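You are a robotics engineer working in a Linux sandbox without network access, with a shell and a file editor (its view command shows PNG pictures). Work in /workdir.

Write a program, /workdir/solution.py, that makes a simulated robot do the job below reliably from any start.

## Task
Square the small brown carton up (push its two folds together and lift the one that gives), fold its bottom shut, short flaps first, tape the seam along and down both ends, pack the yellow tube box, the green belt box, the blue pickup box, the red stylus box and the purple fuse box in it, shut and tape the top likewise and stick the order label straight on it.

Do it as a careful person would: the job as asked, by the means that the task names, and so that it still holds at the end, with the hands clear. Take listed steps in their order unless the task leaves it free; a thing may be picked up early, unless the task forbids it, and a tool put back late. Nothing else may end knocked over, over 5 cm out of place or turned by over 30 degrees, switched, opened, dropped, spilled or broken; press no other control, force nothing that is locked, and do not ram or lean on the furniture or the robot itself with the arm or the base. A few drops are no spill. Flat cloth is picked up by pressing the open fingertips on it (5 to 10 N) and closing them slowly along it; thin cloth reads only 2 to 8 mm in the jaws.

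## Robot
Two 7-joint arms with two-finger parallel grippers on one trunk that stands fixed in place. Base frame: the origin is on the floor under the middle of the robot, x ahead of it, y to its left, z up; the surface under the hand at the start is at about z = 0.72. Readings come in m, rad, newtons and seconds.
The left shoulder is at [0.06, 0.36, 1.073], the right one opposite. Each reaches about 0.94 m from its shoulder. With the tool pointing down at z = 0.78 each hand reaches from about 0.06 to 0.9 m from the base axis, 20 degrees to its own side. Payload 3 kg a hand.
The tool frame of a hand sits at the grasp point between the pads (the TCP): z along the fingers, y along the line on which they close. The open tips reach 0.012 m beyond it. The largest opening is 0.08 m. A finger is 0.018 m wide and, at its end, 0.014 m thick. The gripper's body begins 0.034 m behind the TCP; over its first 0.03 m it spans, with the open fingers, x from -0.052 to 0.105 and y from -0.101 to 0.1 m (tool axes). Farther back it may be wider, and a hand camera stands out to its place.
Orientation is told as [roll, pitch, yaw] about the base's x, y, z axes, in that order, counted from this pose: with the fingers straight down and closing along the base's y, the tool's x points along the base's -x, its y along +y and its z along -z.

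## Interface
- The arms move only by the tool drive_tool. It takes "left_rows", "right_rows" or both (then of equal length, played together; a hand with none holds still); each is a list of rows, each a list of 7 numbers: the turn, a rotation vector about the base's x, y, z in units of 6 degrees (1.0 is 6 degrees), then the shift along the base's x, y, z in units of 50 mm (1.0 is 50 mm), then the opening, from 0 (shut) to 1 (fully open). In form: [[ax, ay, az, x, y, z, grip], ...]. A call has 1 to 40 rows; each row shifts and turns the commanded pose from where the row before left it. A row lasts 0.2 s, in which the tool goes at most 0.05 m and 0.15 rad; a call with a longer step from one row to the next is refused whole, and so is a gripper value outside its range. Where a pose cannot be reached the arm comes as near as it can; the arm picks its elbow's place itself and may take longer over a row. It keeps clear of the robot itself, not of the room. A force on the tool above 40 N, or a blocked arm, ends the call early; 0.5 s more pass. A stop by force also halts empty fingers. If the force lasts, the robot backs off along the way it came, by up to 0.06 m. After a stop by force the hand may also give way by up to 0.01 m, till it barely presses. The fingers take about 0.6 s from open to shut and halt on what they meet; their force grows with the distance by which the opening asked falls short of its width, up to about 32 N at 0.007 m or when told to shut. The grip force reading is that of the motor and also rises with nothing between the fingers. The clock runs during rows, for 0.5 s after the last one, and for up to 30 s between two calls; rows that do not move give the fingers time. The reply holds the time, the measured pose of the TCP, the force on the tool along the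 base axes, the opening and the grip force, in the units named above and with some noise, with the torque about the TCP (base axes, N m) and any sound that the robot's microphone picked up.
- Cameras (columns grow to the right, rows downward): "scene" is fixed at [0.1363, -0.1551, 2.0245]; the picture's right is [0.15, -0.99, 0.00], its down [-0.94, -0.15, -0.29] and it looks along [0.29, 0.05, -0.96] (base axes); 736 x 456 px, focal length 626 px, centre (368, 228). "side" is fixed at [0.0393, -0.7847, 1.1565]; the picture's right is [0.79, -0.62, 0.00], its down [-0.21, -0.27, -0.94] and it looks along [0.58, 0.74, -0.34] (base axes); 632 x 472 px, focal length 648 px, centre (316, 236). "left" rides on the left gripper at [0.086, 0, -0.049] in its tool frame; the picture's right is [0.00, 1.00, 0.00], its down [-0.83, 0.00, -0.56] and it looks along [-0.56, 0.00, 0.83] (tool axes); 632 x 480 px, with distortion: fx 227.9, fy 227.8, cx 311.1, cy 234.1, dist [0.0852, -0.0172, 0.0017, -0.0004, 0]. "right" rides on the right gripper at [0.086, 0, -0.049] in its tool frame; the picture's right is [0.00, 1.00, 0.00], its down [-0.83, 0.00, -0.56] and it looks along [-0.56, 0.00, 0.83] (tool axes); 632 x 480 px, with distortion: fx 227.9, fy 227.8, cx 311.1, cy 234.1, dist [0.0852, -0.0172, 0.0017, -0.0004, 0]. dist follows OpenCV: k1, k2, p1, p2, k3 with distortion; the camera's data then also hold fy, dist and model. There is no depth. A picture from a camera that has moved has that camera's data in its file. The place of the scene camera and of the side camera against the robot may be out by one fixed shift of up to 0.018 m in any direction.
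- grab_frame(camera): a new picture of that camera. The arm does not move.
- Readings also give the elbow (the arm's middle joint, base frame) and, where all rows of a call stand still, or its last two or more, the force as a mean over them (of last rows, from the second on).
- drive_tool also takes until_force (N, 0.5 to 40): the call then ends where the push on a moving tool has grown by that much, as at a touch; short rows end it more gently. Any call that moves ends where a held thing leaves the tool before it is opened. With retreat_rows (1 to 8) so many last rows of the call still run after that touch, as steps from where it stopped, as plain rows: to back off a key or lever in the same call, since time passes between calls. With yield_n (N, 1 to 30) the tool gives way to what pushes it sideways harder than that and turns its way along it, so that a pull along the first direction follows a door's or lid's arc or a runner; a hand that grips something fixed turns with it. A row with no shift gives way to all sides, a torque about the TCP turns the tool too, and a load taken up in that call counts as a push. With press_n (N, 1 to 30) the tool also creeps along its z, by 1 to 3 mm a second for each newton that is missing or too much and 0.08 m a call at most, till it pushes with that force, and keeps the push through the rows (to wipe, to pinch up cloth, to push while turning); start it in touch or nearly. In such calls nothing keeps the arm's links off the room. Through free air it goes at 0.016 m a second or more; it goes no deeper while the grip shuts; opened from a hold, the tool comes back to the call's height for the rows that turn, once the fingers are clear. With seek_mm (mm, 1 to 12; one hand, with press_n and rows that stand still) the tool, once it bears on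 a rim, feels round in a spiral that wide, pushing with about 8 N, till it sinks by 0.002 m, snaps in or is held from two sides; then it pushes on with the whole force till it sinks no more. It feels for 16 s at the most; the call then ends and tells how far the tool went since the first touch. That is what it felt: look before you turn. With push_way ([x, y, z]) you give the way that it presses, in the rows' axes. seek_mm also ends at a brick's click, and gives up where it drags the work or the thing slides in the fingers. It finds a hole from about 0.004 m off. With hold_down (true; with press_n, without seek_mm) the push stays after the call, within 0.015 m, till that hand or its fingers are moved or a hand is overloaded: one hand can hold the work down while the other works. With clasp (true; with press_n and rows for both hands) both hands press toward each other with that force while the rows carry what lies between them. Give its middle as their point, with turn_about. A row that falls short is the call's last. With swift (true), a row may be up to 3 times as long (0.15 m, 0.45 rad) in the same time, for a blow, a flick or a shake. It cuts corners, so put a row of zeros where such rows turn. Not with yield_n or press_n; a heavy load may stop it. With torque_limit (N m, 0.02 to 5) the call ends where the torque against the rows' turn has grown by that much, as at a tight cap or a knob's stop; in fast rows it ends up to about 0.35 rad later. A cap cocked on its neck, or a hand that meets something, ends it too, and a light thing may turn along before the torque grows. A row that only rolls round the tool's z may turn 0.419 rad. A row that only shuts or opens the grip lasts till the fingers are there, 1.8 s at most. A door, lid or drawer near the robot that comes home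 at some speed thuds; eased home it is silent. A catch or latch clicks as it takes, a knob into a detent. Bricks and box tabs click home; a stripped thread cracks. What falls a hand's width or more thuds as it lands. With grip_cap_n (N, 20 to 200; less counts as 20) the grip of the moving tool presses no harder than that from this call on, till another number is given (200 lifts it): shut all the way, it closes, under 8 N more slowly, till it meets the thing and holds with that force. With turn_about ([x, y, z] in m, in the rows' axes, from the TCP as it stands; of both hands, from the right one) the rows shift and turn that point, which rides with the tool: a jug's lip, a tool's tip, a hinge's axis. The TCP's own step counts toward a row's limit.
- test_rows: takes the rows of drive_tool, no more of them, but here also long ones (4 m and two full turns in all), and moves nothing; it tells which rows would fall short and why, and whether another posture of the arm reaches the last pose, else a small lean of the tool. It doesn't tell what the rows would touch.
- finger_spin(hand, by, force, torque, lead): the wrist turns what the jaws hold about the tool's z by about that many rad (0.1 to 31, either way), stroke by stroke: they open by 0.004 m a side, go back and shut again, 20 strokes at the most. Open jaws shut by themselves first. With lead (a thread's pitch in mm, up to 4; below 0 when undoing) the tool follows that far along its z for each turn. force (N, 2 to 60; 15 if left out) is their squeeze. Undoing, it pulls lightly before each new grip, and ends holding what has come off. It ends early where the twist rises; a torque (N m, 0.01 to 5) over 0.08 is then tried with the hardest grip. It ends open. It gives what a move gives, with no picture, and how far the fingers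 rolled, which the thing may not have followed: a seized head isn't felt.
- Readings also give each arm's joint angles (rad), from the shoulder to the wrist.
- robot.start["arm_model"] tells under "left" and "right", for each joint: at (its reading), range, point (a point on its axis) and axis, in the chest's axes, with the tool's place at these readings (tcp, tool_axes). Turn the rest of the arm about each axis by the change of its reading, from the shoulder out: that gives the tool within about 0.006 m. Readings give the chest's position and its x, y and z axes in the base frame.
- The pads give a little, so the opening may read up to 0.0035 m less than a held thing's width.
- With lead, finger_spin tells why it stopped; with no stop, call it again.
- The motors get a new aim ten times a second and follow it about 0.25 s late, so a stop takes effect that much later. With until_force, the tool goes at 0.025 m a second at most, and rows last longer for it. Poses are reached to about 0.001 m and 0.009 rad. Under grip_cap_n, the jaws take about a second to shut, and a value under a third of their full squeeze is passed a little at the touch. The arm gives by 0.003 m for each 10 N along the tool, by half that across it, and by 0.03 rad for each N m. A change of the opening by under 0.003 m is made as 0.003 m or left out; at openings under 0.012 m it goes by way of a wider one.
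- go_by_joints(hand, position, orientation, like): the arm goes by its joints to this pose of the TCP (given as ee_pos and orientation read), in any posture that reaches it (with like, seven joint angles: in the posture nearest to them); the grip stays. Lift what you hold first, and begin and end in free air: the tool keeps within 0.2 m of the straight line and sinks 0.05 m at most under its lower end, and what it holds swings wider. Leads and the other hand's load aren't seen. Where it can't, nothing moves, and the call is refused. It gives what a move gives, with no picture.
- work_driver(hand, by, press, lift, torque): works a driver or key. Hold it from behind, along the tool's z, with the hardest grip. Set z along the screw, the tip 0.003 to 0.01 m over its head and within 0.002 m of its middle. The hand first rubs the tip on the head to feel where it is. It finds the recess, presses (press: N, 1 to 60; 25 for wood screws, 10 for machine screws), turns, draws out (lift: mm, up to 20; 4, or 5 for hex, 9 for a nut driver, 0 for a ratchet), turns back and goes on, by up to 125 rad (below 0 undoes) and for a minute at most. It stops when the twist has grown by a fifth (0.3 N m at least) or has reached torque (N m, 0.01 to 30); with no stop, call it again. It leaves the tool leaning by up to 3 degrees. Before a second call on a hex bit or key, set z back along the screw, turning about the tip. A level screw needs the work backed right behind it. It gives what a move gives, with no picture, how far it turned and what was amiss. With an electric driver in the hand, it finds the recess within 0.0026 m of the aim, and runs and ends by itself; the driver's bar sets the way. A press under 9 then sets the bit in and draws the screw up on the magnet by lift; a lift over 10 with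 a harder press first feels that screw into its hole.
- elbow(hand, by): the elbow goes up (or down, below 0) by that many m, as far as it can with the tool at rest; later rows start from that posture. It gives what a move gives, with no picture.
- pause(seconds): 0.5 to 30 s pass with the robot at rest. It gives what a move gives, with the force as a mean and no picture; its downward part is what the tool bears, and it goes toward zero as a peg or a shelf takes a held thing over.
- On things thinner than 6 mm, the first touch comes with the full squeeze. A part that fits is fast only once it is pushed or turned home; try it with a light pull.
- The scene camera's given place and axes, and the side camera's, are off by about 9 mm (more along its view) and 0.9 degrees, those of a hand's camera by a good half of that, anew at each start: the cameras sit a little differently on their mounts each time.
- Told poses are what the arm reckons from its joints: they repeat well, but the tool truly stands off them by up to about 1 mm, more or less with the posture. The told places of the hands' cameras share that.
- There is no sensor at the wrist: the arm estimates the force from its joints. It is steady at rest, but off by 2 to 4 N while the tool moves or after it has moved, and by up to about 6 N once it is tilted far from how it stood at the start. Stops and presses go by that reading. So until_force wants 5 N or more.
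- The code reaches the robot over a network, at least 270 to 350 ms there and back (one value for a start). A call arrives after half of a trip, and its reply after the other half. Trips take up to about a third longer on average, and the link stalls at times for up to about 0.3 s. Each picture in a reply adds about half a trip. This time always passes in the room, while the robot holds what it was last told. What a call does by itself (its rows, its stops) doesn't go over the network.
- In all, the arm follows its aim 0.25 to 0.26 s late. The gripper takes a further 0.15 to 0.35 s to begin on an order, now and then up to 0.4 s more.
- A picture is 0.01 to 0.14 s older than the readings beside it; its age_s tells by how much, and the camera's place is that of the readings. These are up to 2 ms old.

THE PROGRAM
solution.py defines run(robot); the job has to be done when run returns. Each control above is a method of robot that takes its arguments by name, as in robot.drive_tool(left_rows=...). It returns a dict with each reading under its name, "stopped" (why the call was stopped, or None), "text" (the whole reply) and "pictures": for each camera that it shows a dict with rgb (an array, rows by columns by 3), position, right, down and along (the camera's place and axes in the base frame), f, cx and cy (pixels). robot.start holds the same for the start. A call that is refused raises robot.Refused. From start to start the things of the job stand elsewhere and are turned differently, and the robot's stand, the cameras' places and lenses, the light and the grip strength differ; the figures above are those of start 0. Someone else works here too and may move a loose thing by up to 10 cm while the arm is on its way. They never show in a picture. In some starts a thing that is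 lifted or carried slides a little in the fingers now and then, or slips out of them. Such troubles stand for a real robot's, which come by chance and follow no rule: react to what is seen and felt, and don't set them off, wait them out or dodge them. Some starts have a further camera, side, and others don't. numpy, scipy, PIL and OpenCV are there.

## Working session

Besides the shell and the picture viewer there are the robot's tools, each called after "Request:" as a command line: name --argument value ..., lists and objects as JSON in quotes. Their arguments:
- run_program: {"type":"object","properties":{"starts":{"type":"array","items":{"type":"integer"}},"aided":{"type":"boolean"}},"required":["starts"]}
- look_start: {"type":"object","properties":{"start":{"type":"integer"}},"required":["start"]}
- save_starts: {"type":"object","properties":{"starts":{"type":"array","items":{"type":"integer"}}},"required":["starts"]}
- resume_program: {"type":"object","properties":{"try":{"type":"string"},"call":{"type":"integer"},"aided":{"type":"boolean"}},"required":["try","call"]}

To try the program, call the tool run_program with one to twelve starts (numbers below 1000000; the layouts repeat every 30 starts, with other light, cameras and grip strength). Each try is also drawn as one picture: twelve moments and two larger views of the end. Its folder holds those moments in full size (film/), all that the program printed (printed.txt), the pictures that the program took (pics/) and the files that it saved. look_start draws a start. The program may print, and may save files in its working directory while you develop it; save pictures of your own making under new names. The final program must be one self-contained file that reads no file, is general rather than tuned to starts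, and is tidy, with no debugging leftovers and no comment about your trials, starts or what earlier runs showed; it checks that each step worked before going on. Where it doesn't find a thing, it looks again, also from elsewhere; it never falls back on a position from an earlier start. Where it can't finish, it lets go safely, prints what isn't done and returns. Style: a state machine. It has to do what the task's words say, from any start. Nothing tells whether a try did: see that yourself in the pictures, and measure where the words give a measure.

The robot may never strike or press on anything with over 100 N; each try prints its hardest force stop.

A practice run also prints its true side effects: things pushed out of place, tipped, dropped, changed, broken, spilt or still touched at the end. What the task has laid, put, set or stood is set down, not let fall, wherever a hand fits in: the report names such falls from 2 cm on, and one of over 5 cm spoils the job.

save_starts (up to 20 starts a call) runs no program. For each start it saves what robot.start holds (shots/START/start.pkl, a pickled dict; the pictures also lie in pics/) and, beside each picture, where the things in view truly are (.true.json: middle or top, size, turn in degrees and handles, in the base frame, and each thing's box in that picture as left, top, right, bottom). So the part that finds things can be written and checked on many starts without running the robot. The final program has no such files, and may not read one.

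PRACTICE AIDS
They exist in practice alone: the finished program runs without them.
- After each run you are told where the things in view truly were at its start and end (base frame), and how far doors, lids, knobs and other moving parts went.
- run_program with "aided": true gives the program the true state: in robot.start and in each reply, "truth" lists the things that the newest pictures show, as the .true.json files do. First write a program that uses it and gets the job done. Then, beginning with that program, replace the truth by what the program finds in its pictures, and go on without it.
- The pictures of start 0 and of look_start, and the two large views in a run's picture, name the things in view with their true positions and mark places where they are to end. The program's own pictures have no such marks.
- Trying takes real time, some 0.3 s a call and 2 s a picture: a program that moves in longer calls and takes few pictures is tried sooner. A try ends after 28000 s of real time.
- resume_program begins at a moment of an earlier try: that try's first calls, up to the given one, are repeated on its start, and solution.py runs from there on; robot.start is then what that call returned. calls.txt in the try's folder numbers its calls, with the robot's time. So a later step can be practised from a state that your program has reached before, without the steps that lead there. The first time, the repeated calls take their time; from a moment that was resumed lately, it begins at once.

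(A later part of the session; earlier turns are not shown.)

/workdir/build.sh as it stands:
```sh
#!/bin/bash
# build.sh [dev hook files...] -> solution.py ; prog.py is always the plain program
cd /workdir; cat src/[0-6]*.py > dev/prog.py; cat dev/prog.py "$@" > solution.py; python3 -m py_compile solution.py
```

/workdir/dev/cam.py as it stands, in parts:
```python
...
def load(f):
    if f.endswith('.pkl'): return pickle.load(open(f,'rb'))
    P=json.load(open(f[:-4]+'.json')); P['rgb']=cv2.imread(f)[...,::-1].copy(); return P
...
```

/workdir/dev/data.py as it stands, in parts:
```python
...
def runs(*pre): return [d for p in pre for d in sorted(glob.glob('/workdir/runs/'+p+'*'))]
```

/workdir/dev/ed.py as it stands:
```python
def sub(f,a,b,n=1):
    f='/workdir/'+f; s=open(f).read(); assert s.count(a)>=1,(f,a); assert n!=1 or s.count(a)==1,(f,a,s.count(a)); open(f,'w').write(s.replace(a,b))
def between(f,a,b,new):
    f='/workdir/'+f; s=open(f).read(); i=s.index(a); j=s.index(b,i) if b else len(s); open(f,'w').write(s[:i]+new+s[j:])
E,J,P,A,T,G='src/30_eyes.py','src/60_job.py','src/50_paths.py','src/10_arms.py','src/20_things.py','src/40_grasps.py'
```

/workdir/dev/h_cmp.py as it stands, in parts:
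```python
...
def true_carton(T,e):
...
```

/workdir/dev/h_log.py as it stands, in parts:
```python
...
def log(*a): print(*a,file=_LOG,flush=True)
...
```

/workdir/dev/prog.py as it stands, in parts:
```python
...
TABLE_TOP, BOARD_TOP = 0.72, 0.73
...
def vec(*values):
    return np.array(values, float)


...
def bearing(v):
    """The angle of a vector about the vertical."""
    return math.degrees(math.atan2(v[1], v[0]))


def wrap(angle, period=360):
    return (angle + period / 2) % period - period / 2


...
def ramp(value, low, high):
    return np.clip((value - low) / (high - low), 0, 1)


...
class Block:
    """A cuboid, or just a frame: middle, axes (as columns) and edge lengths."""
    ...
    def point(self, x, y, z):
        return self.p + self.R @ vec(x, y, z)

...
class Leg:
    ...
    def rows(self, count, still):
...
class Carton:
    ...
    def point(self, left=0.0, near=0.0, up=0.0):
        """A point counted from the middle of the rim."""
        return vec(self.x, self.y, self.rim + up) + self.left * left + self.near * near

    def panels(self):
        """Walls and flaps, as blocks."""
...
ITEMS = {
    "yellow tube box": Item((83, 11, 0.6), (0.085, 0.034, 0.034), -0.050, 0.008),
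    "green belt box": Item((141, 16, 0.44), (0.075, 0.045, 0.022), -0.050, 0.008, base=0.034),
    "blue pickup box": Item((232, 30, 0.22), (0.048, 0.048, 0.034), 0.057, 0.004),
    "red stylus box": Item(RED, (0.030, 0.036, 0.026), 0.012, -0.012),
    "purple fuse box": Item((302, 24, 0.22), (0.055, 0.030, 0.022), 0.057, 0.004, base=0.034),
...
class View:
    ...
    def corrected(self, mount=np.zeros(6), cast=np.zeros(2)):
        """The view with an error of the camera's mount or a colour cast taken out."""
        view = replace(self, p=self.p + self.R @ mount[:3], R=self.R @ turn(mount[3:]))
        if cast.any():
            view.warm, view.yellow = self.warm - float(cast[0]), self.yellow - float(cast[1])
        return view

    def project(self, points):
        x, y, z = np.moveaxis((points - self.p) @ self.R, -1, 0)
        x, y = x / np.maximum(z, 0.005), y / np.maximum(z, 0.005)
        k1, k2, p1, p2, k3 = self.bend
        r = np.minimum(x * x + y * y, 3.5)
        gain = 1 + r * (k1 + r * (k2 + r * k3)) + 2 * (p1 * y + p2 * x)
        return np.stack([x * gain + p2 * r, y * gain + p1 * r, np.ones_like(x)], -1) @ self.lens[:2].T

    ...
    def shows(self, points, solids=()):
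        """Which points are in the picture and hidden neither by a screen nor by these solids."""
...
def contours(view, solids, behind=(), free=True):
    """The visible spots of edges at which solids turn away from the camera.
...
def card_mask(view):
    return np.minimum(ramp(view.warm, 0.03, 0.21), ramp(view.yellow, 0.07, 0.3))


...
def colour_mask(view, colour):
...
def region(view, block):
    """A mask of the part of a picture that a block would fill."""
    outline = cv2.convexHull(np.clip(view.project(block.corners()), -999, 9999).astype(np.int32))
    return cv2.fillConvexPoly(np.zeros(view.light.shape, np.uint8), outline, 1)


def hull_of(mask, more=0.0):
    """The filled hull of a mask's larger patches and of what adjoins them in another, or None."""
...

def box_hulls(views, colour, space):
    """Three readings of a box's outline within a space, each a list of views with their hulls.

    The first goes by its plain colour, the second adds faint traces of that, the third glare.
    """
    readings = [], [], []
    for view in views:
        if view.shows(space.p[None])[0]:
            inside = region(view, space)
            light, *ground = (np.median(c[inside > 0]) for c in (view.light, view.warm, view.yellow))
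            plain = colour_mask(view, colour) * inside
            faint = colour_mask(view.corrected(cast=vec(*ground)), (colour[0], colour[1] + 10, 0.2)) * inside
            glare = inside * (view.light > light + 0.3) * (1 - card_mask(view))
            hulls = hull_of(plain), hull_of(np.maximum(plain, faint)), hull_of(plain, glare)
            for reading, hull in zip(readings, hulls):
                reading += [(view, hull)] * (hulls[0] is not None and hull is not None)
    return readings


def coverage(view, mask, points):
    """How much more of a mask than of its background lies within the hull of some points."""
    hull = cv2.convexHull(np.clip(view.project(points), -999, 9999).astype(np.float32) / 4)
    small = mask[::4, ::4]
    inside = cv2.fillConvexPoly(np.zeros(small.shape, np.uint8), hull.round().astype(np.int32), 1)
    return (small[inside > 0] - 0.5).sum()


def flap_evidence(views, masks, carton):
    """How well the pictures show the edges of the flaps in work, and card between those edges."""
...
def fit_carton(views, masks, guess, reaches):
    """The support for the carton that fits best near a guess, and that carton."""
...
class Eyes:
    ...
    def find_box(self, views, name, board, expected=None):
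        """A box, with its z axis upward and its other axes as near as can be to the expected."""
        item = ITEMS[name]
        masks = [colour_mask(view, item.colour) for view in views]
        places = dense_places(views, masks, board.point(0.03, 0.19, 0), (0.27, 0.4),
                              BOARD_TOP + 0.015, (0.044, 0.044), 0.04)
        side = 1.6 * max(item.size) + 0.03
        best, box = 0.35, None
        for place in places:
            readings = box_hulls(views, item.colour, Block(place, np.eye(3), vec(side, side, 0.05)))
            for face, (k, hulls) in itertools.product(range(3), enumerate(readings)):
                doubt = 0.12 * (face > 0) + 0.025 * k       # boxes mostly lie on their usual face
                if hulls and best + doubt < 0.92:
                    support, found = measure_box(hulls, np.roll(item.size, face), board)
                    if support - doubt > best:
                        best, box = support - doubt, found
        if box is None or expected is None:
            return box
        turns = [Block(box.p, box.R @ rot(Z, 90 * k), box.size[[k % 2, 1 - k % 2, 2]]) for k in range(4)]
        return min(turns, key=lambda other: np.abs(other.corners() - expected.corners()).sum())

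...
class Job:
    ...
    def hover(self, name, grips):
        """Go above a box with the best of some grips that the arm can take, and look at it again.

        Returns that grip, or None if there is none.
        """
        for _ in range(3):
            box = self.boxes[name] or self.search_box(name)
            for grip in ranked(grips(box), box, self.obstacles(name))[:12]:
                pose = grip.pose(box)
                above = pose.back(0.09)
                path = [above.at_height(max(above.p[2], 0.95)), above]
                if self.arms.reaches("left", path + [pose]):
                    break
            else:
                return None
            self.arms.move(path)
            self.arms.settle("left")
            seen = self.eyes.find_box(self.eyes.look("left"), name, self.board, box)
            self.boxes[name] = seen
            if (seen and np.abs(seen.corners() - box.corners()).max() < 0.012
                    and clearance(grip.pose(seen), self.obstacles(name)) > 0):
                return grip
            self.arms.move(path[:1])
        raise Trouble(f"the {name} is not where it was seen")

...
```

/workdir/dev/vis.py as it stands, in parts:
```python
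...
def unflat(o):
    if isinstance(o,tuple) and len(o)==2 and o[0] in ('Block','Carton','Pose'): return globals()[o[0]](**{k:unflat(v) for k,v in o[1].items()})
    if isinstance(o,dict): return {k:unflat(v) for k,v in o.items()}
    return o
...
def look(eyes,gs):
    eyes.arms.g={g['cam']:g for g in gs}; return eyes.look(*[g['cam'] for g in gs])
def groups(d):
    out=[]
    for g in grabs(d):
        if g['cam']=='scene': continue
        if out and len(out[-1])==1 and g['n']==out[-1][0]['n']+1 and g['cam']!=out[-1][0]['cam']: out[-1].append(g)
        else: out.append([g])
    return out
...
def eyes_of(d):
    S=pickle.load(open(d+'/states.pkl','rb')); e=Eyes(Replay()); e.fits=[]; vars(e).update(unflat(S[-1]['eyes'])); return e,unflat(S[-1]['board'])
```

```bash
cd /workdir; cat dev/v_box2.py; cat dev/v_shut.py; python3 - <<'E'
import glob,re,ast
n=bad=0
for f in sorted(glob.glob('/workdir/runs/08[1-9]_*/log.txt')+glob.glob('/workdir/runs/09*/log.txt')):
    st=''
    for l in open(f):
        if l.startswith('['): st=l.split()[1]
        if 'see find_box' in l and st!='survey':
            t=l[l.index('s (')+2:]
            try: t=ast.literal_eval(t)
            except Exception: continue
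            n+=1
            if t[1] is None or (len(t)>5 and max(map(abs,t[5]))>3): bad+=1; print(f.split('/')[-2],st,l.strip()[13:170])
print(n,bad)
E
```

```text
from vis import *
import multiprocessing as mp
OLD={}; exec(open('/tmp/prog_old.py').read(),OLD)
def job(d):
    e,b=eyes_of(d); out=[]; GG=groups(d)
    sets=[(sum((look(e,g) for g in GG[:3]),[]),GG[2][0],list(ITEMS))]
    for G in GG:
        g=G[0]
        if g['state'] in('pack','clear') and len(G)==1 and g['cam']=='left':
            a=unflat(g['aim'])['left']; T=g['truth']
            names=[n for n in ITEMS if n in T and n not in g['packed'] and np.linalg.norm((a.p-T[n]['centre'])[:2])<0.06 and a.p[2]-T[n]['centre'][2]<0.13 and T[n]['seen']>=g['n']-2 and np.hypot(*(vec(*T[n]['centre'][:2])-[unflat(g['carton']).x,unflat(g['carton']).y]))>0.11]
            if names: sets.append((look(e,G),g,[min(names,key=lambda n:np.linalg.norm((a.p-T[n]['centre'])[:2]))]))
    for v,g,names in sets:
        for n in names:
            t=g['truth'].get(n)
            if not t: continue
            r=[]
            for f in (OLD['Eyes'].find_box,Eyes.find_box):
                x=f(e,v,n,b); r.append(None if x is None else (np.round((x.p-t['centre'])*1000,0).astype(int).tolist(),round(math.degrees(math.acos(min(1,x.R[2,2])))),round(x.size[2]*1000)))
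            out.append((d[-6:],g['n'],n[:6],t['tilt'],r))
    return out
R=sum(mp.Pool(4).map(job,runs(*sys.argv[1:])),[])
err=lambda r: 99 if r is None else max(map(abs,r[0]))
for o in R:
    if max(err(o[4][0]),err(o[4][1]))>3: print(*o)
print(len(R),[sum(err(o[4][k])>3 for o in R) for k in (0,1)],[np.mean([min(5,err(o[4][k])) for o in R]) for k in (0,1)])
from vis import *
ims=[]
for d in runs('076'):
    e,b=eyes_of(d)
    for G in groups(d):
        g=G[0]
        if g['state'] in('fold_long','pin') and len(G)==1:
            v=look(e,G); c0=unflat(g['carton']); m=[card_mask(x) for x in v]
            _,c=fit_carton(v,m,c0,(30,20,12,8,5,3))
            out=[]
            for k in (2,3):
                ev={a:flap_evidence(v,m,replace(c,flaps=(*c.flaps[:k],a,*c.flaps[k+1:]))) for a in range(10,91,4)}
                a=max((a for a in ev if a<70),key=ev.get); out.append((round(ev[90]),a,round(ev[a])))
            T=[round(t['now']) for n,t in g['truth'].items() if n.endswith(('back '+('top' if c0.posture=='upright' else 'bottom')+' flap','front '+('top' if c0.posture=='upright' else 'bottom')+' flap'))]
            print(d[-6:],g['n'],c0.posture,out,T)
            if d.endswith('88') and len(ims)<2: ims.append(g['path'])
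mont(ims,'/workdir/v/a.png',2,0.9)
082_start78 pack [0.74, 0.47, 0.65, 0.75, 0.41, 0.75, 0.93] 1s ('red st', [71.9, 8.2, 73.8], 'yaw-35', 'tilt19', 'h0.030', [0.4, 1.2, 5.2], -126.0, 0)
082_start80 pack [0.86, 0.86, 0.86, 0.62, 0.53, 0.62] 1s ('red st', [42.8, 25.0, 74.3], 'yaw4', 'tilt0', 'h0.026', [3.6, -1.0, 0.0], -86.0, 0)
088_start2005 pack [0.68, 0.72, 0.68, 0.87, 0.88, 0.45, 0.45] 1s ('green ', [50.9, 14.1, 75.3], 'yaw-180', 'tilt0', 'h0.045', [-3.1, 0.2, 11.5], -90.0, 0)
088_start2008 pack [0.85, 0.29, 0.85, 0.84, 0.35, 0.84] 1s ('green ', [86.0, 12.7, 73.9], 'yaw-25', 'tilt12', 'h0.022', [-4.2, 2.3, 2.9], -25.0, 7)
090_start2011 pack [0.69, 0.68, 0.71, 0.85, 0.84, 0.85, 0.44, 0.43] 1s ('green ', [67.4, 23.2, 75.3], 'yaw1', 'tilt0', 'h0.045', [-3.2, 2.5, 11.5], -89.0, 0)
090_start2018 pack [0.61, 0.46, 0.61, 0.66, 0.33, 0.41, 0.69, 0.5] 1s ('red st', [71.8, 39.8, 73.3], 'yaw-87', 'tilt0', 'h0.026', [1.2, -6.6, 0.0], -179.0, 0)
093_start2020 pack [0.58, 0.33, 0.58, 0.75, 0.34, 0.75, 0.67, 0.5] 1s ('red st', [58.8, 30.8, 74.4], 'yaw90', 'tilt25', 'h0.036', [2.4, 2.3, 10.6], -180.0, 0)
093_start2020 pack [0.57, 0.35, 0.57, 0.4, 0.33, 0.39, 0.72, 0.5] 1s ('red st', [58.7, 30.6, 73.8], 'yaw91', 'tilt18', 'h0.030', [0.7, -0.4, 5.2], -180.0, 0)
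093_start2022 pack [0.74, 0.75, 0.74, 0.94] 1s ('green ', [61.2, 25.3, 75.3], 'yaw176', 'tilt0', 'h0.045', [-3.5, 0.6, 11.5], -92.0, 0)
093_start2022 pack [0.57, 0.42, 0.57, 0.75, 0.4, 0.75, 0.72, 0.51] 1s ('red st', [72.1, 45.1, 74.4], 'yaw90', 'tilt29', 'h0.036', [-1.8, 2.1, 10.7], -180.0, 0)
093_start2022 pack [0.58, 0.46, 0.58, 0.74, 0.37, 0.71, 0.7, 0.5] 1s ('red st', [72.5, 45.2, 74.3], 'yaw91', 'tilt26', 'h0.036', [1.7, 2.6, 10.1], -180.0, 0)
093_start2022 pack [0.58, 0.43, 0.58, 0.75, 0.44, 0.75, 0.73, 0.5] 1s ('red st', [72.5, 45.2, 74.4], 'yaw90', 'tilt28', 'h0.036', [1.6, 2.5, 10.7], -180.0, 0)
093_start2022 pack [0.58, 0.42, 0.58, 0.75, 0.42, 0.75, 0.75, 0.5] 1s ('red st', [72.5, 45.2, 74.4], 'yaw91', 'tilt27', 'h0.036', [1.7, 2.9, 10.8], -180.0, 0)
093_start2022 pack [0.61, 0.43, 0.6, 0.75, 0.35, 0.75, 0.65, 0.5] 1s ('red st', [72.5, 45.1, 74.4], 'yaw91', 'tilt29', 'h0.036', [1.6, 2.2, 10.5], -180.0, 0)
093_start2022 pack [0.57, 0.44, 0.59, 0.74, 0.36, 0.73, 0.7, 0.5] 1s ('red st', [72.5, 45.2, 74.4], 'yaw91', 'tilt28', 'h0.036', [1.6, 2.6, 10.6], -180.0, 0)
093_start2022 pack [0.59, 0.43, 0.59, 0.75, 0.33, 0.75, 0.72, 0.51] 1s ('red st', [72.5, 45.1, 74.3], 'yaw91', 'tilt28', 'h0.036', [1.7, 2.3, 10.5], -180.0, 0)
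093_start2022 pack [0.58, 0.41, 0.58, 0.75, 0.35, 0.75, 0.74, 0.52] 1s ('red st', [72.4, 45.1, 74.4], 'yaw91', 'tilt29', 'h0.036', [1.5, 2.3, 10.7], -180.0, 0)
093_start2022 pack [0.58, 0.41, 0.58, 0.75, 0.42, 0.75, 0.75, 0.51] 1s ('red st', [72.5, 45.2, 74.4], 'yaw89', 'tilt28', 'h0.036', [1.8, 2.5, 10.8], -180.0, 0)
093_start2022 pack [0.59, 0.4, 0.59, 0.75, 0.43, 0.75, 0.73, 0.51] 1s ('red st', [72.5, 45.2, 74.4], 'yaw91', 'tilt27', 'h0.036', [1.8, 2.9, 10.7], -180.0, 0)
093_start2022 pack [0.58, 0.4, 0.58, 0.75, 0.35, 0.75, 0.73, 0.51] 1s ('red st', [72.5, 45.2, 74.4], 'yaw90', 'tilt27', 'h0.036', [1.5, 2.7, 10.7], -180.0, 0)
093_start2022 pack [0.59, 0.39, 0.59, 0.75, 0.43, 0.75, 0.74, 0.51] 1s ('red st', [72.5, 45.2, 74.4], 'yaw90', 'tilt27', 'h0.036', [1.8, 2.9, 10.7], -180.0, 0)
093_start2028 pack [0.73, 0.47, 0.79, 0.75, 0.53, 0.72, 0.86, 0.53] 1s ('red st', [71.9, 8.2, 73.8], 'yaw145', 'tilt20', 'h0.030', [0.3, 1.1, 5.3], -126.0, 0)
093_start2028 pack [0.74, 0.45, 0.73, 0.72, 0.5, 0.71, 0.86, 0.5] 1s ('red st', [72.1, 7.9, 73.7], 'yaw-33', 'tilt17', 'h0.026', [2.3, -0.6, 3.6], -124.0, 0)
306 23
```

```bash
cd /workdir; export OMP_NUM_THREADS=1; cat > dev/v_hset.py <<'E'
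"""Collects hover views with the truth -> /tmp/hset.pkl"""
from vis import *
S=[]
for d in runs('08','09'):
    try: e,b=eyes_of(d); GG=groups(d)
    except Exception as x: continue
    for G in GG:
        g=G[0]
        if g['state'] in('pack','clear') and len(G)==1 and g['cam']=='left':
            a=unflat(g['aim'])['left']; T=g['truth']; c=unflat(g['carton']); aimp=a.p+a.R[:,2]*0.09
            names=[n for n in ITEMS if n in T and n not in g['packed'] and np.linalg.norm(aimp-T[n]['centre'])<0.045 and T[n]['seen']>=g['n']-2 and np.hypot(*(vec(*T[n]['centre'][:2])-[c.x,c.y]))>0.11]
            if names:
                n=min(names,key=lambda n:np.linalg.norm(aimp-T[n]['centre'])); S.append((d,g,n))
pickle.dump(S,open('/tmp/hset.pkl','wb')); print(len(S))
E
cat > dev/v_hrun.py <<'E'
from vis import *
import multiprocessing as mp
S=pickle.load(open('/tmp/hset.pkl','rb'))
def job(i):
    d,g,n=S[i]; e,b=eyes_of(d); t=g['truth'][n]; t0=time.process_time(); x=e.find_box(look(e,[g]),n,b)
    if x is None: return i,99,None,0
    yaw=wrap(bearing(x.R[:,0])-t['yaw'],90); tilt=math.degrees(math.acos(min(1,x.R[2,2])))
    err=np.abs(x.p-t['centre']).max()*1000
    return i,err,(np.round((x.p-t['centre'])*1000,1).tolist(),round(yaw),round(tilt),t['tilt'],round(x.size[2]*1000)),time.process_time()-t0
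R=mp.Pool(2).map(job,range(len(S)))
for i,err,r,_ in R:
    if err>2.5 or abs(r[1])>6 or abs(r[2]-r[3])>6: print(i,S[i][0][-13:],S[i][1]['n'],S[i][2][:6],r)
print(len(R),sum(r[1]>2.5 for r in R),np.mean([min(5,r[1]) for r in R]),np.mean([r[3] for r in R]))
E
cd dev; python3 v_hset.py; time python3 v_hrun.py
```

```text
294
2 s/082_start19 125 green  ([0.9, -0.4, 3.0], 0, 5, 0, 22)
28 s/082_start78 186 red st ([0.4, 1.2, 5.2], 1, 19, 0, 30)
47 s/082_start88 144 green  ([2.6, 0.8, 0.0], 1, 0, 0, 22)
119 088_start2008 140 green  ([-4.2, 2.3, 2.9], 0, 12, 7, 22)
180 090_start2016 126 yellow ([-0.5, 0.0, 0.0], 0, 0, 90, 34)
181 090_start2016 130 yellow ([-0.4, -0.2, 0.0], 0, 0, 90, 34)
202 090_start2018 175 red st ([1.2, -6.6, 0.0], 2, 0, 0, 26)
219 093_start2020 153 red st ([2.4, 2.3, 10.6], 0, 25, 0, 36)
221 093_start2020 161 red st ([0.7, -0.4, 5.2], 1, 18, 0, 30)
237 093_start2022 178 red st ([-1.8, 2.1, 10.7], 0, 29, 0, 36)
239 093_start2022 186 red st ([1.7, 2.6, 10.1], 1, 26, 0, 36)
241 093_start2022 200 red st ([1.6, 2.5, 10.7], 0, 28, 0, 36)
243 093_start2022 214 red st ([1.7, 2.9, 10.8], 1, 27, 0, 36)
245 093_start2022 222 red st ([1.6, 2.2, 10.5], 1, 29, 0, 36)
247 093_start2022 236 red st ([1.6, 2.6, 10.6], 1, 28, 0, 36)
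249 093_start2022 250 red st ([1.7, 2.3, 10.5], 1, 28, 0, 36)
251 093_start2022 258 red st ([1.5, 2.3, 10.7], 1, 29, 0, 36)
253 093_start2022 272 red st ([1.8, 2.5, 10.8], -1, 28, 0, 36)
255 093_start2022 286 red st ([1.8, 2.9, 10.7], 1, 27, 0, 36)
257 093_start2022 294 red st ([1.5, 2.7, 10.7], 0, 27, 0, 36)
259 093_start2022 308 red st ([1.8, 2.9, 10.7], 0, 27, 0, 36)
281 093_start2027 96 yellow ([1.0, -0.9, 0.0], 0, 0, 90, 34)
291 093_start2028 151 red st ([0.3, 1.1, 5.3], 1, 20, 0, 30)
292 093_start2028 172 red st ([2.3, -0.6, 3.6], 1, 17, 0, 26)
294 21 1.2133305160042434 0.3120842563469387
real	0m48.904s
user	1m30.179s
sys	0m3.238s
```

```bash
cd /workdir/dev; export OMP_NUM_THREADS=1; cat > v_hshow.py <<'E'
from vis import *
S=pickle.load(open('/tmp/hset.pkl','rb')); rows=[]
for i in map(int,sys.argv[1:]):
    d,g,n=S[i]; e,b=eyes_of(d); v=look(e,[g]); t=g['truth'][n]; p=vec(*t['centre']); side=1.6*max(ITEMS[n].size)+0.03
    R=box_hulls(v,ITEMS[n].colour,Block(vec(p[0],p[1],BOARD_TOP+0.015),np.eye(3),vec(side,side,0.05)))
    c=v[0].project(p).astype(int); im=cv2.imread(g['path']); row=[]
    for r in R:
        x=cv2.resize(im,None,fx=2,fy=2,interpolation=cv2.INTER_CUBIC)
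        if r: cv2.drawContours(x,cv2.findContours((cv2.resize(r[0][1],None,fx=2,fy=2)>0.5).astype(np.uint8),0,1)[0],-1,(255,255,0),1)
        row.append(cv2.getRectSubPix(x,(240,180),tuple(map(float,c*2))))
    rows.append(np.hstack(row))
cv2.imwrite('/workdir/v/a.png',np.vstack(rows))
E
python3 v_hshow.py 28 202 219 237 291 292
```

```text
(no output)
```

View /workdir/v/a.png

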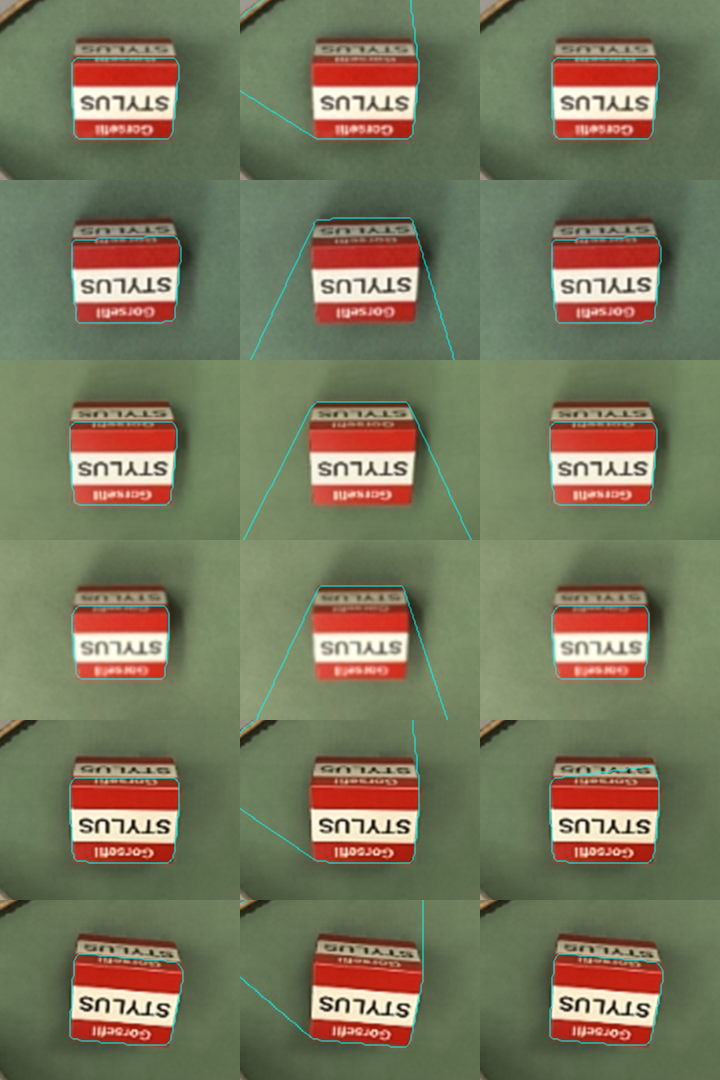

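```bash
cd /workdir; export OMP_NUM_THREADS=1; cp dev/prog.py /tmp/prog_old.py; python3 - <<'E'
exec(open('dev/ed.py').read())
s=open(E).read(); a=s.index("def box_hulls"); b=s.index("def coverage")
s=s[:a]+'''def box_hulls(views, colour, space):
    """Four readings of a box's outline within a space, each a list of views with their hulls.

    The first goes by its plain colour. The others add glare, faint traces of the colour that
    adjoin it, and all such traces.
    """
    readings = [], [], [], []
    for view in views:
        if view.shows(space.p[None])[0]:
            inside = region(view, space)
            light, *ground = (np.median(c[inside > 0]) for c in (view.light, view.warm, view.yellow))
            plain = inside * colour_mask(view, colour)
            faint = inside * colour_mask(view.corrected(cast=vec(*ground)),
                                         (colour[0], colour[1] + 10, 0.2))
            glare = inside * (view.light > light + 0.3) * (1 - card_mask(view))
            hulls = (hull_of(plain), hull_of(plain, glare), hull_of(plain, faint),
                     hull_of(np.maximum(plain, faint)))
            for reading, hull in zip(readings, hulls):
                reading += [(view, hull)] * (hulls[0] is not None and hull is not None)
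    return readings


'''+s[b:]
s=s.replace("doubt = 0.12 * (face > 0) + 0.025 * k ","doubt = 0.12 * (face > 0) + 0.04 * (k > 0) ")
open(E,'w').write(s)
E
./build.sh; cd dev; time python3 v_hrun.py
```

```text
2 s/082_start19 125 green  ([0.9, -0.4, 3.0], 0, 5, 0, 22)
28 s/082_start78 186 red st ([0.4, 1.2, 5.2], 1, 19, 0, 30)
47 s/082_start88 144 green  ([2.6, 0.8, 0.0], 1, 0, 0, 22)
119 088_start2008 140 green  ([-4.2, 2.3, 2.9], 0, 12, 7, 22)
180 090_start2016 126 yellow ([-0.5, 0.0, 0.0], 0, 0, 90, 34)
181 090_start2016 130 yellow ([-0.4, -0.2, 0.0], 0, 0, 90, 34)
202 090_start2018 175 red st ([1.2, -6.6, 0.0], 2, 0, 0, 26)
219 093_start2020 153 red st ([2.4, 2.3, 10.6], 0, 25, 0, 36)
221 093_start2020 161 red st ([0.7, -0.4, 5.2], 1, 18, 0, 30)
237 093_start2022 178 red st ([-0.1, -7.4, 0.0], 0, 0, 0, 26)
239 093_start2022 186 red st ([-0.2, -7.1, 0.0], -1, 0, 0, 26)
241 093_start2022 200 red st ([1.6, 2.5, 10.7], 0, 28, 0, 36)
243 093_start2022 214 red st ([1.7, 2.9, 10.8], 1, 27, 0, 36)
245 093_start2022 222 red st ([1.6, 2.2, 10.5], 1, 29, 0, 36)
247 093_start2022 236 red st ([1.6, 2.6, 10.6], 1, 28, 0, 36)
249 093_start2022 250 red st ([1.7, 2.3, 10.5], 1, 28, 0, 36)
251 093_start2022 258 red st ([1.5, 2.3, 10.7], 1, 29, 0, 36)
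253 093_start2022 272 red st ([1.8, 2.5, 10.8], -1, 28, 0, 36)
255 093_start2022 286 red st ([-0.2, -7.1, 0.0], -1, 0, 0, 26)
257 093_start2022 294 red st ([1.5, 2.7, 10.7], 0, 27, 0, 36)
259 093_start2022 308 red st ([1.8, 2.9, 10.7], 0, 27, 0, 36)
281 093_start2027 96 yellow ([1.0, -0.9, 0.0], 0, 0, 90, 34)
291 093_start2028 151 red st ([0.6, 1.7, 4.6], 8, 21, 0, 26)
292 093_start2028 172 red st ([2.3, -0.6, 3.6], 1, 17, 0, 26)
294 21 1.2149219502810893 0.36179072486734676
real	0m55.862s
user	1m44.847s
sys	0m3.241s
```

```bash
cd /workdir/dev; export OMP_NUM_THREADS=1; python3 - <<'E'
from vis import *
S=pickle.load(open('/tmp/hset.pkl','rb')); rows=[]
for i in (28,202,219,241,291):
    d,g,n=S[i]; e,b=eyes_of(d); v=look(e,[g])[0]; t=g['truth'][n]; p=vec(*t['centre']); side=1.6*max(ITEMS[n].size)+0.03
    space=Block(vec(p[0],p[1],BOARD_TOP+0.015),np.eye(3),vec(side,side,0.05)); inside=region(v,space); colour=ITEMS[n].colour
    light,*ground=(np.median(c[inside>0]) for c in (v.light,v.warm,v.yellow))
    w=v.corrected(cast=vec(*ground)); faint=colour_mask(w,(colour[0],colour[1]+10,0.2))
    hue=np.degrees(np.arctan2(w.yellow,w.warm))
    c=v.project(p); im=cv2.imread(g['path'])
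    row=[cv2.resize(cv2.getRectSubPix(x,(120,100),tuple(map(float,c))),None,fx=2,fy=2) for x in [im]+[(np.clip(m,0,1)*255).astype(np.uint8)[...,None].repeat(3,2) for m in (colour_mask(v,colour),faint,ramp(np.hypot(w.warm,w.yellow),0.12,0.28),ramp(w.warm,0.1,0.3))]]
    rows.append(np.hstack(row))
cv2.imwrite('/workdir/v/a.png',np.vstack(rows))
E
```

```text
(no output)
```

View /workdir/v/a.png

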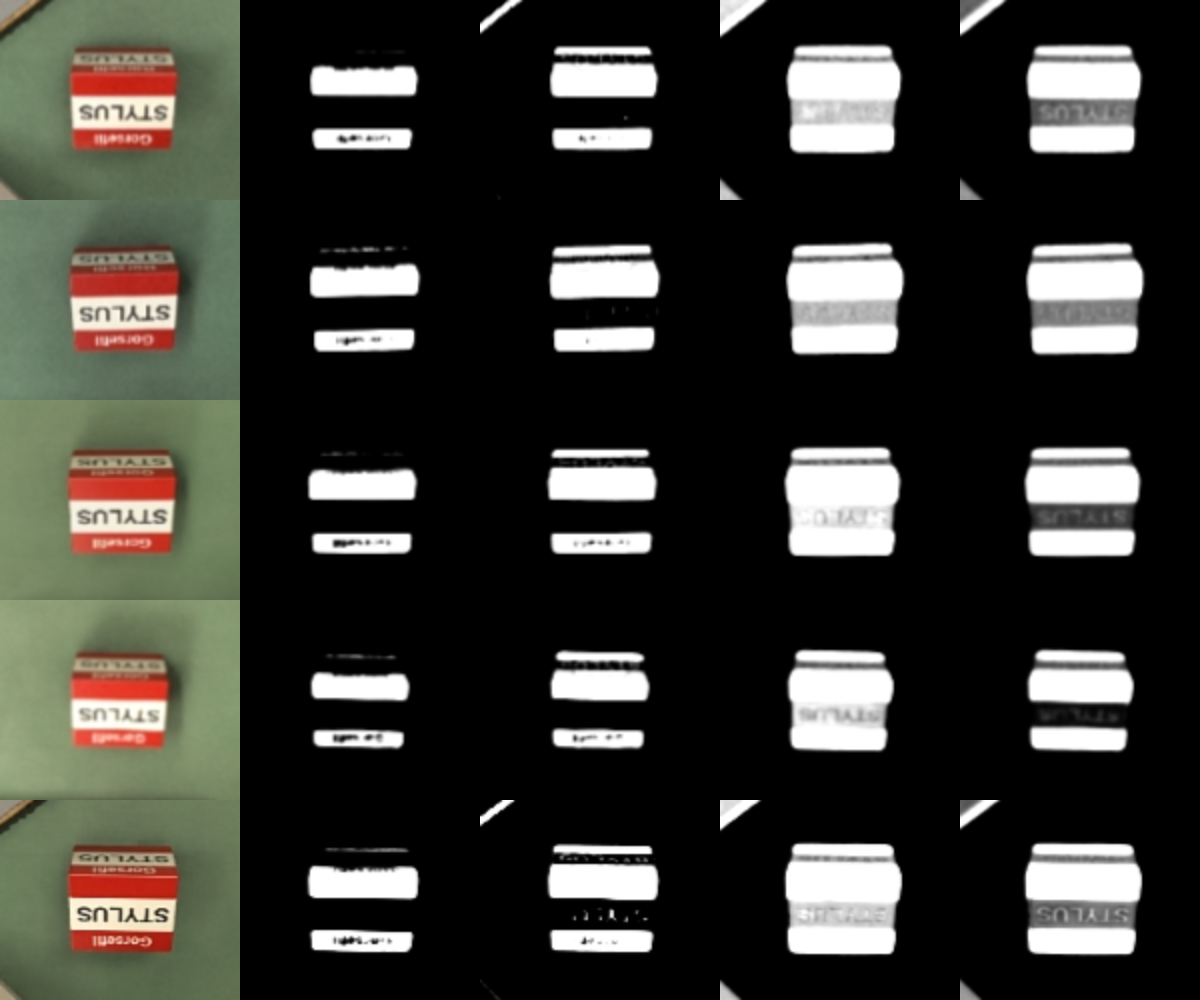

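```bash
cd /workdir; export OMP_NUM_THREADS=1; python3 - <<'E'
exec(open('dev/ed.py').read())
s=open(E).read(); a=s.index("def box_hulls"); b=s.index("def coverage")
s=s[:a]+'''def box_hulls(views, colour, space):
    """Four readings of a box's outline within a space, each a list of views with their hulls.

    The first goes by its plain colour. The others add faint traces of the colour close by, all
    such traces, and glare.
    """
    readings = [], [], [], []
    for view in views:
        inside = region(view, space) * view.shows(space.p[None])[0]
        plain = inside * colour_mask(view, colour)
        hull = hull_of(plain)
        if hull is None:
            continue
        light, *ground = (np.median(c[inside > 0]) for c in (view.light, view.warm, view.yellow))
        faint = inside * colour_mask(view.corrected(cast=vec(*ground)),
                                     (colour[0], colour[1] + 10, 0.2))
        close = cv2.distanceTransform((hull < 0.5).astype(np.uint8), cv2.DIST_L2,
                                      3) < 0.35 * math.sqrt(hull.sum())
        glare = inside * (view.light > light + 0.3) * (1 - card_mask(view))
        hulls = (hull, hull_of(np.maximum(plain, faint * close)), hull_of(np.maximum(plain, faint)),
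                 hull_of(plain, glare))
        for reading, hull in zip(readings, hulls):
            reading += [(view, hull)] * (hull is not None)
    return readings


'''+s[b:]
s=s.replace("doubt = 0.12 * (face > 0) + 0.04 * (k > 0) ","doubt = 0.12 * (face > 0) + 0.018 * k ")
open(E,'w').write(s)
E
./build.sh; cd dev; time python3 v_hrun.py
```

```text
2 s/082_start19 125 green  ([0.9, -0.4, 3.0], 0, 5, 0, 22)
47 s/082_start88 144 green  ([2.6, 0.8, 0.0], 1, 0, 0, 22)
119 088_start2008 140 green  ([-4.2, 2.3, 2.9], 0, 12, 7, 22)
180 090_start2016 126 yellow ([-0.5, 0.0, 0.0], 0, 0, 90, 34)
181 090_start2016 130 yellow ([-0.4, -0.2, 0.0], 0, 0, 90, 34)
281 093_start2027 96 yellow ([1.0, -0.9, 0.0], 0, 0, 90, 34)
294 3 0.9340562074626743 0.3034968189285714
real	0m49.657s
user	1m27.660s
sys	0m3.229s
```

```bash
cd /workdir; export OMP_NUM_THREADS=1; python3 - <<'E'
exec(open('dev/ed.py').read())
sub(J,"""        Returns that grip, or None if there is none.
        \"\"\"
        for _ in range(3):
""","""        Returns that grip, or None if there is none.
        \"\"\"
        views = []
        for _ in range(3):
""")
sub(J,"""            seen = self.eyes.find_box(self.eyes.look("left"), name, self.board, box)
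""","""            views = views[-1:] + self.eyes.look("left")
            seen = self.eyes.find_box(views, name, self.board, box)
""")
E
./build.sh; sed -i 's/Pool(4)/Pool(1)/' dev/v_box2.py; (cd dev; python3 v_box2.py 090 093 > /tmp/box2.txt 2>&1 &) ; python3 - <<'E'
import glob,re,ast,collections
H=collections.Counter(); M=collections.defaultdict(list)
for f in sorted(glob.glob('/workdir/runs/07[6-9]_*/log.txt')+glob.glob('/workdir/runs/0[89]*/log.txt')):
    st=''
    for l in open(f):
        if l.startswith('['): st=l.split()[1]
        if 'see find_carton' in l:
            t=l[l.index('s (')+2:] if 's (' in l else ''
            try: t=ast.literal_eval(t)
            except Exception: continue
            if t[0] not in ('inverted','upright'): continue
            for k in (2,3):
                a,b=t[4][k],t[5][k]
                if 25<b<88: print(f.split('/')[-2],st,t[0],t[4],t[5])
                if b>=88: M[st].append(a)
for k,v in M.items(): print(k,len(v),sorted(collections.Counter(v).items()))
E
```

```text
076_start19 assess inverted [84, 83, 58, 56] [89, 89, 53, 53]
076_start19 assess inverted [84, 83, 58, 56] [89, 89, 53, 53]
076_start19 assess inverted [83, 83, 57, 57] [89, 89, 53, 53]
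076_start19 assess inverted [83, 83, 57, 57] [89, 89, 53, 53]
076_start19 assess inverted [83, 83, 58, 57] [89, 89, 53, 53]
076_start19 assess inverted [83, 83, 58, 57] [89, 89, 53, 53]
076_start19 assess inverted [83, 81, 58, 56] [89, 89, 53, 53]
076_start19 assess inverted [83, 81, 58, 56] [89, 89, 53, 53]
076_start19 assess inverted [86, 81, 59, 54] [89, 89, 53, 53]
076_start19 assess inverted [86, 81, 59, 54] [89, 89, 53, 53]
076_start19 assess inverted [86, 81, 60, 55] [89, 89, 53, 53]
076_start19 assess inverted [86, 81, 60, 55] [89, 89, 53, 53]
076_start19 assess inverted [86, 81, 64, 55] [89, 89, 53, 53]
076_start19 assess inverted [86, 81, 64, 55] [89, 89, 53, 53]
076_start85 assess upright [78, 86, 10, 32] [87, 88, 7, 31]
076_start85 assess upright [90, 90, 33, 34] [88, 88, 31, 32]
076_start85 assess upright [90, 90, 33, 34] [88, 88, 31, 32]
076_start88 assess inverted [81, 90, 60, 54] [88, 88, 50, 52]
076_start88 assess inverted [81, 90, 60, 54] [88, 88, 50, 52]
076_start88 assess inverted [87, 90, 54, 54] [89, 89, 52, 52]
076_start88 assess inverted [87, 90, 54, 54] [89, 89, 52, 52]
076_start88 fold_long inverted [90, 90, 56, 90] [90, 90, 52, 90]
076_start88 assess inverted [81, 88, 60, 55] [88, 88, 52, 53]
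076_start88 assess inverted [81, 88, 60, 55] [88, 88, 52, 53]
080_start74 assess inverted [90, 86, 60, 45] [88, 89, 53, 44]
080_start74 assess inverted [90, 86, 60, 45] [88, 89, 53, 44]
082_start63 assess upright [90, 90, 33, 33] [88, 88, 32, 33]
082_start63 assess upright [90, 90, 33, 33] [88, 88, 32, 33]
082_start80 assess inverted [90, 85, 58, 53] [88, 88, 53, 53]
082_start80 assess inverted [90, 85, 58, 53] [88, 88, 53, 53]
085_start74 assess upright [90, 90, 33, 33] [88, 88, 31, 32]
085_start74 assess upright [90, 90, 33, 33] [88, 88, 31, 32]
085_start74 assess upright [90, 90, 33, 33] [88, 88, 31, 32]
085_start74 assess upright [90, 90, 33, 33] [88, 88, 31, 32]
085_start74 assess upright [90, 90, 33, 33] [88, 88, 31, 32]
085_start74 assess upright [90, 90, 33, 33] [88, 88, 31, 32]
088_start2005 assess upright [90, 90, 33, 33] [88, 88, 32, 32]
088_start2005 assess upright [90, 90, 33, 33] [88, 88, 32, 32]
088_start2005 assess upright [90, 90, 26, 33] [88, 88, 25, 32]
090_start2012 assess inverted [90, 90, 13, 52] [89, 87, 9, 50]
090_start2016 assess inverted [90, 90, 10, 51] [88, 87, 9, 50]
fold_long 47 [(50, 1), (84, 2), (86, 1), (87, 1), (89, 9), (90, 28), (91, 5)]
inspect_tape 252 [(68, 8), (69, 1), (70, 11), (71, 7), (78, 3), (83, 1), (84, 10), (85, 9), (86, 9), (87, 9), (88, 25), (89, 10), (90, 20), (91, 41), (92, 70), (93, 16), (94, 2)]
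inspect_label 90 [(74, 1), (75, 1), (76, 14), (77, 2), (78, 7), (79, 15), (80, 13), (81, 15), (82, 5), (83, 6), (84, 7), (85, 2), (87, 1), (90, 1)]
assess 76 [(54, 2), (57, 1), (58, 1), (73, 7), (74, 14), (75, 7), (76, 12), (77, 10), (78, 5), (79, 5), (80, 7), (81, 5)]
inspect_flaps 198 [(69, 10), (77, 2), (80, 2), (82, 2), (83, 3), (84, 1), (85, 26), (86, 23), (87, 18), (88, 15), (89, 30), (90, 20), (91, 35), (92, 9), (93, 2)]
press_label 20 [(74, 1), (80, 1), (82, 2), (83, 1), (84, 1), (85, 3), (86, 5), (87, 1), (88, 1), (89, 2), (90, 1), (91, 1)]
```

```bash
cd /workdir/dev; export OMP_NUM_THREADS=1; cat > v_fset.py <<'E'
"""Collects carton views with nearly shut flaps and the truth -> /tmp/fset.pkl"""
from vis import *
S=[]
for d in runs('076','077','078','079','08','09'):
    try: e,b=eyes_of(d); GG=groups(d)
    except Exception as x: continue
    skip=False
    for i,G in enumerate(GG):
        g=G[0]
        if skip: skip=False; continue
        if g['state']=='inspect_flaps':
            if i+1>=len(GG) or GG[i+1][0]['state']!='inspect_flaps': continue
            sets=[G,GG[i+1]]; skip=True
        elif g['state'] in('assess','inspect_tape','inspect_label','press_label') and len(G)==2: sets=[G]
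        else: continue
        ex=unflat(g['carton']); T=sets[-1][-1]['truth']
        if not T or ex.posture not in('inverted','upright'): continue
        t=true_carton(T,ex)
        if t.posture==ex.posture and max(t.flaps[2:])>25: S.append((d,sets,t.flaps))
pickle.dump(S,open('/tmp/fset.pkl','wb')); print(len(S))
E
cat > v_fev.py <<'E'
from vis import *
S=pickle.load(open('/tmp/fset.pkl','rb')); out=[]
for i,(d,sets,tf) in enumerate(S):
    e,b=eyes_of(d); v=sum((look(e,G) for G in sets),[]); m=[card_mask(x) for x in v]; ex=unflat(sets[0][0]['carton'])
    _,c=fit_carton(v,m,ex,(30,20,12,8,5,3)); c=replace(c,flaps=(90,90,*tf[2:]))
    for k in (2,3):
        ev={a:flap_evidence(v,m,replace(c,flaps=(*c.flaps[:k],a,*c.flaps[k+1:]))) for a in range(2,91,4)}
        out.append((i,d[-13:],sets[0][0]['state'],ex.posture,k,tf[k],ev))
pickle.dump(out,open('/tmp/fev.pkl','wb'))
E
python3 v_fset.py; time python3 v_fev.py; python3 - <<'E'
import pickle,collections,numpy as np
O=pickle.load(open('/tmp/fev.pkl','rb')); D=collections.defaultdict(list)
for i,d,st,po,k,t,ev in O:
    low=max(v for a,v in ev.items() if a<=58); D[(st,po,'shut' if t>85 else 'open')].append((round(ev[90]-low),i))
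for k,v in sorted(D.items()):
    v.sort(); print(k,len(v),v[:6],'..',v[len(v)//2][0],'..',v[-4:])
E
cat /tmp/box2.txt
```

```text
340
('assess', 'inverted', 'open') 28 [(-120, 80), (-105, 237), (-98, 214), (-92, 109), (-89, 67), (-89, 214)] .. -77 .. [(-62, 7), (-62, 9), (-60, 6), (-58, 5)]
('assess', 'inverted', 'shut') 50 [(-83, 76), (-79, 78), (-77, 76), (-77, 78), (21, 42), (21, 43)] .. 40 .. [(56, 227), (57, 49), (57, 175), (73, 74)]
('assess', 'upright', 'open') 16 [(-121, 167), (-120, 61), (-117, 166), (-112, 129), (-112, 133), (-109, 166)] .. -104 .. [(-95, 95), (-95, 167), (-73, 60), (-29, 60)]
('assess', 'upright', 'shut') 26 [(12, 249), (13, 22), (14, 21), (15, 23), (17, 24), (19, 250)] .. 47 .. [(58, 250), (59, 249), (60, 248), (61, 63)]
('inspect_flaps', 'inverted', 'shut') 114 [(-36, 319), (-29, 307), (-28, 310), (-28, 316), (-21, 226), (-18, 304)] .. 99 .. [(132, 302), (133, 147), (133, 284), (134, 172)]
('inspect_flaps', 'upright', 'shut') 84 [(14, 272), (28, 159), (30, 144), (34, 229), (34, 253), (36, 234)] .. 93 .. [(134, 89), (134, 149), (135, 191), (136, 253)]
('inspect_label', 'upright', 'shut') 90 [(8, 20), (11, 242), (16, 257), (24, 289), (25, 188), (26, 196)] .. 51 .. [(72, 267), (73, 45), (74, 208), (76, 107)]
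('inspect_tape', 'inverted', 'shut') 156 [(26, 46), (30, 306), (32, 318), (35, 315), (37, 327), (38, 52)] .. 68 .. [(93, 183), (93, 198), (95, 153), (96, 93)]
('inspect_tape', 'upright', 'shut') 96 [(52, 230), (53, 299), (56, 115), (56, 192), (58, 13), (58, 26)] .. 71 .. [(84, 259), (85, 31), (86, 120), (91, 337)]
('press_label', 'upright', 'shut') 20 [(25, 288), (31, 256), (39, 260), (40, 338), (41, 274), (45, 256)] .. 51 .. [(57, 288), (59, 300), (64, 332), (67, 266)]
real	2m14.416s
user	2m9.965s
sys	0m0.911s
```

```bash
cd /workdir/dev; export OMP_NUM_THREADS=1; python3 - <<'E'
from vis import *
O=pickle.load(open('/tmp/fev.pkl','rb')); S=pickle.load(open('/tmp/fset.pkl','rb'))
for i,d,st,po,k,t,ev in O:
    low=max(v for a,v in ev.items() if a<=58)
    if st=='inspect_flaps' and ev[90]-low<25 or i in (76,78): print(i,d,st,po,k,t,[round(ev[a]) for a in range(30,91,4)])
rows=[]
for i in (319,226):
    d,sets,tf=S[i]; e,b=eyes_of(d); v=sum((look(e,G) for G in sets),[]); m=[card_mask(x) for x in v]; ex=unflat(sets[0][0]['carton'])
    _,c=fit_carton(v,m,ex,(30,20,12,8,5,3)); row=[]
    for x,G,mm in zip(v,sets,m):
        im=cv2.resize(cv2.imread(G[0]['path']),None,fx=2,fy=2,interpolation=cv2.INTER_CUBIC)
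        for a,col in ((58,(0,0,255)),(90,(0,255,0))):
            P=replace(c,flaps=(90,90,90,a)).panels()
            for p in contours(x,P[1::3],P[::3],free=False)[1]: cv2.circle(im,tuple(((p+0.5)*2).astype(int).tolist()),1,col,-1)
        cc=x.project(c.point())*2; row.append(cv2.getRectSubPix(im,(620,420),tuple(map(float,cc))))
    rows.append(np.hstack(row))
cv2.imwrite('/workdir/v/a.png',np.vstack(rows))
E
cat /tmp/box2.txt
```

```text
76 s/078_start74 assess inverted 2 90.3 [-73, -72, -54, -49, -41, -25, 6, 23, 20, -7, -12, -60, -56, -61, -65, -54]
76 s/078_start74 assess inverted 3 90.3 [-37, -33, -17, -11, -10, 9, 28, 18, 14, -7, -23, -62, -63, -67, -68, -54]
78 s/079_start74 assess inverted 2 90.3 [-75, -73, -54, -49, -41, -29, 3, 17, 12, -13, -19, -66, -59, -66, -69, -62]
78 s/079_start74 assess inverted 3 90.3 [-62, -55, -33, -28, -24, -11, 15, 8, 3, -13, -36, -65, -68, -72, -74, -62]
103 s/082_start78 inspect_flaps inverted 3 90.3 [12, 6, 7, 9, 4, 8, 8, 9, 27, 31, 47, 30, 49, 41, 28, 17]
112 s/082_start80 inspect_flaps inverted 3 88.7 [12, 5, 6, 8, 3, 5, 3, 23, 27, 32, 48, 38, 50, 39, 40, 40]
157 088_start2004 inspect_flaps inverted 3 90.3 [0, -2, 1, 3, 3, 0, 1, 22, 31, 35, 33, 15, 26, 26, 32, 43]
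174 088_start2006 inspect_flaps inverted 3 90.3 [-1, -8, -5, -3, -7, -4, -9, 1, 20, 24, 46, 32, 42, 38, 19, 4]
182 088_start2007 inspect_flaps inverted 3 90.3 [2, -7, -7, -5, -8, -8, -5, 15, 20, 25, 29, 26, 37, 31, 16, -1]
199 090_start2007 inspect_flaps inverted 3 90.3 [2, -10, -8, -6, -8, -2, 2, 15, 20, 25, 32, 31, 39, 34, 17, 0]
226 090_start2014 inspect_flaps inverted 3 90.3 [-11, -15, -13, -11, -9, -7, -4, 13, 21, 31, 41, 35, 36, 32, 13, -8]
232 090_start2015 inspect_flaps inverted 3 90.3 [-3, -6, -4, 1, -2, -7, -2, 22, 29, 35, 29, 14, 25, 30, 35, 47]
272 093_start2020 inspect_flaps upright 3 90.3 [-11, -15, -13, -12, -21, -20, -13, 7, 10, 24, 11, 13, 20, 19, 21, 21]
304 093_start2026 inspect_flaps inverted 3 90.3 [-4, -9, -6, -4, -9, -6, -5, 3, 24, 30, 39, 26, 23, 18, 0, -15]
307 093_start2026 inspect_flaps inverted 3 90.3 [-8, -14, -12, -9, -12, -9, -7, 8, 19, 24, 38, 23, 17, 10, -9, -21]
310 093_start2026 inspect_flaps inverted 3 90.3 [-12, -15, -13, -10, -13, -11, -7, 5, 17, 22, 39, 26, 17, 10, -10, -23]
313 093_start2026 inspect_flaps inverted 3 90.3 [-9, -13, -10, -8, -12, -9, -6, 1, 21, 27, 39, 25, 19, 13, -5, -15]
316 093_start2026 inspect_flaps inverted 3 90.3 [-6, -13, -10, -8, -10, -6, -3, 14, 24, 28, 38, 24, 23, 17, 0, -14]
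319 093_start2026 inspect_flaps inverted 3 90.3 [-9, -15, -13, -10, -13, -9, -7, 10, 19, 23, 30, 16, 10, 3, -14, -26]
322 093_start2026 inspect_flaps inverted 3 90.3 [-3, -8, -6, -3, -7, -4, -6, 3, 25, 30, 42, 27, 25, 18, -1, -15]
325 093_start2026 inspect_flaps inverted 3 90.3 [-5, -12, -9, -7, -10, -8, -6, 1, 22, 28, 42, 28, 24, 19, 0, -12]
```

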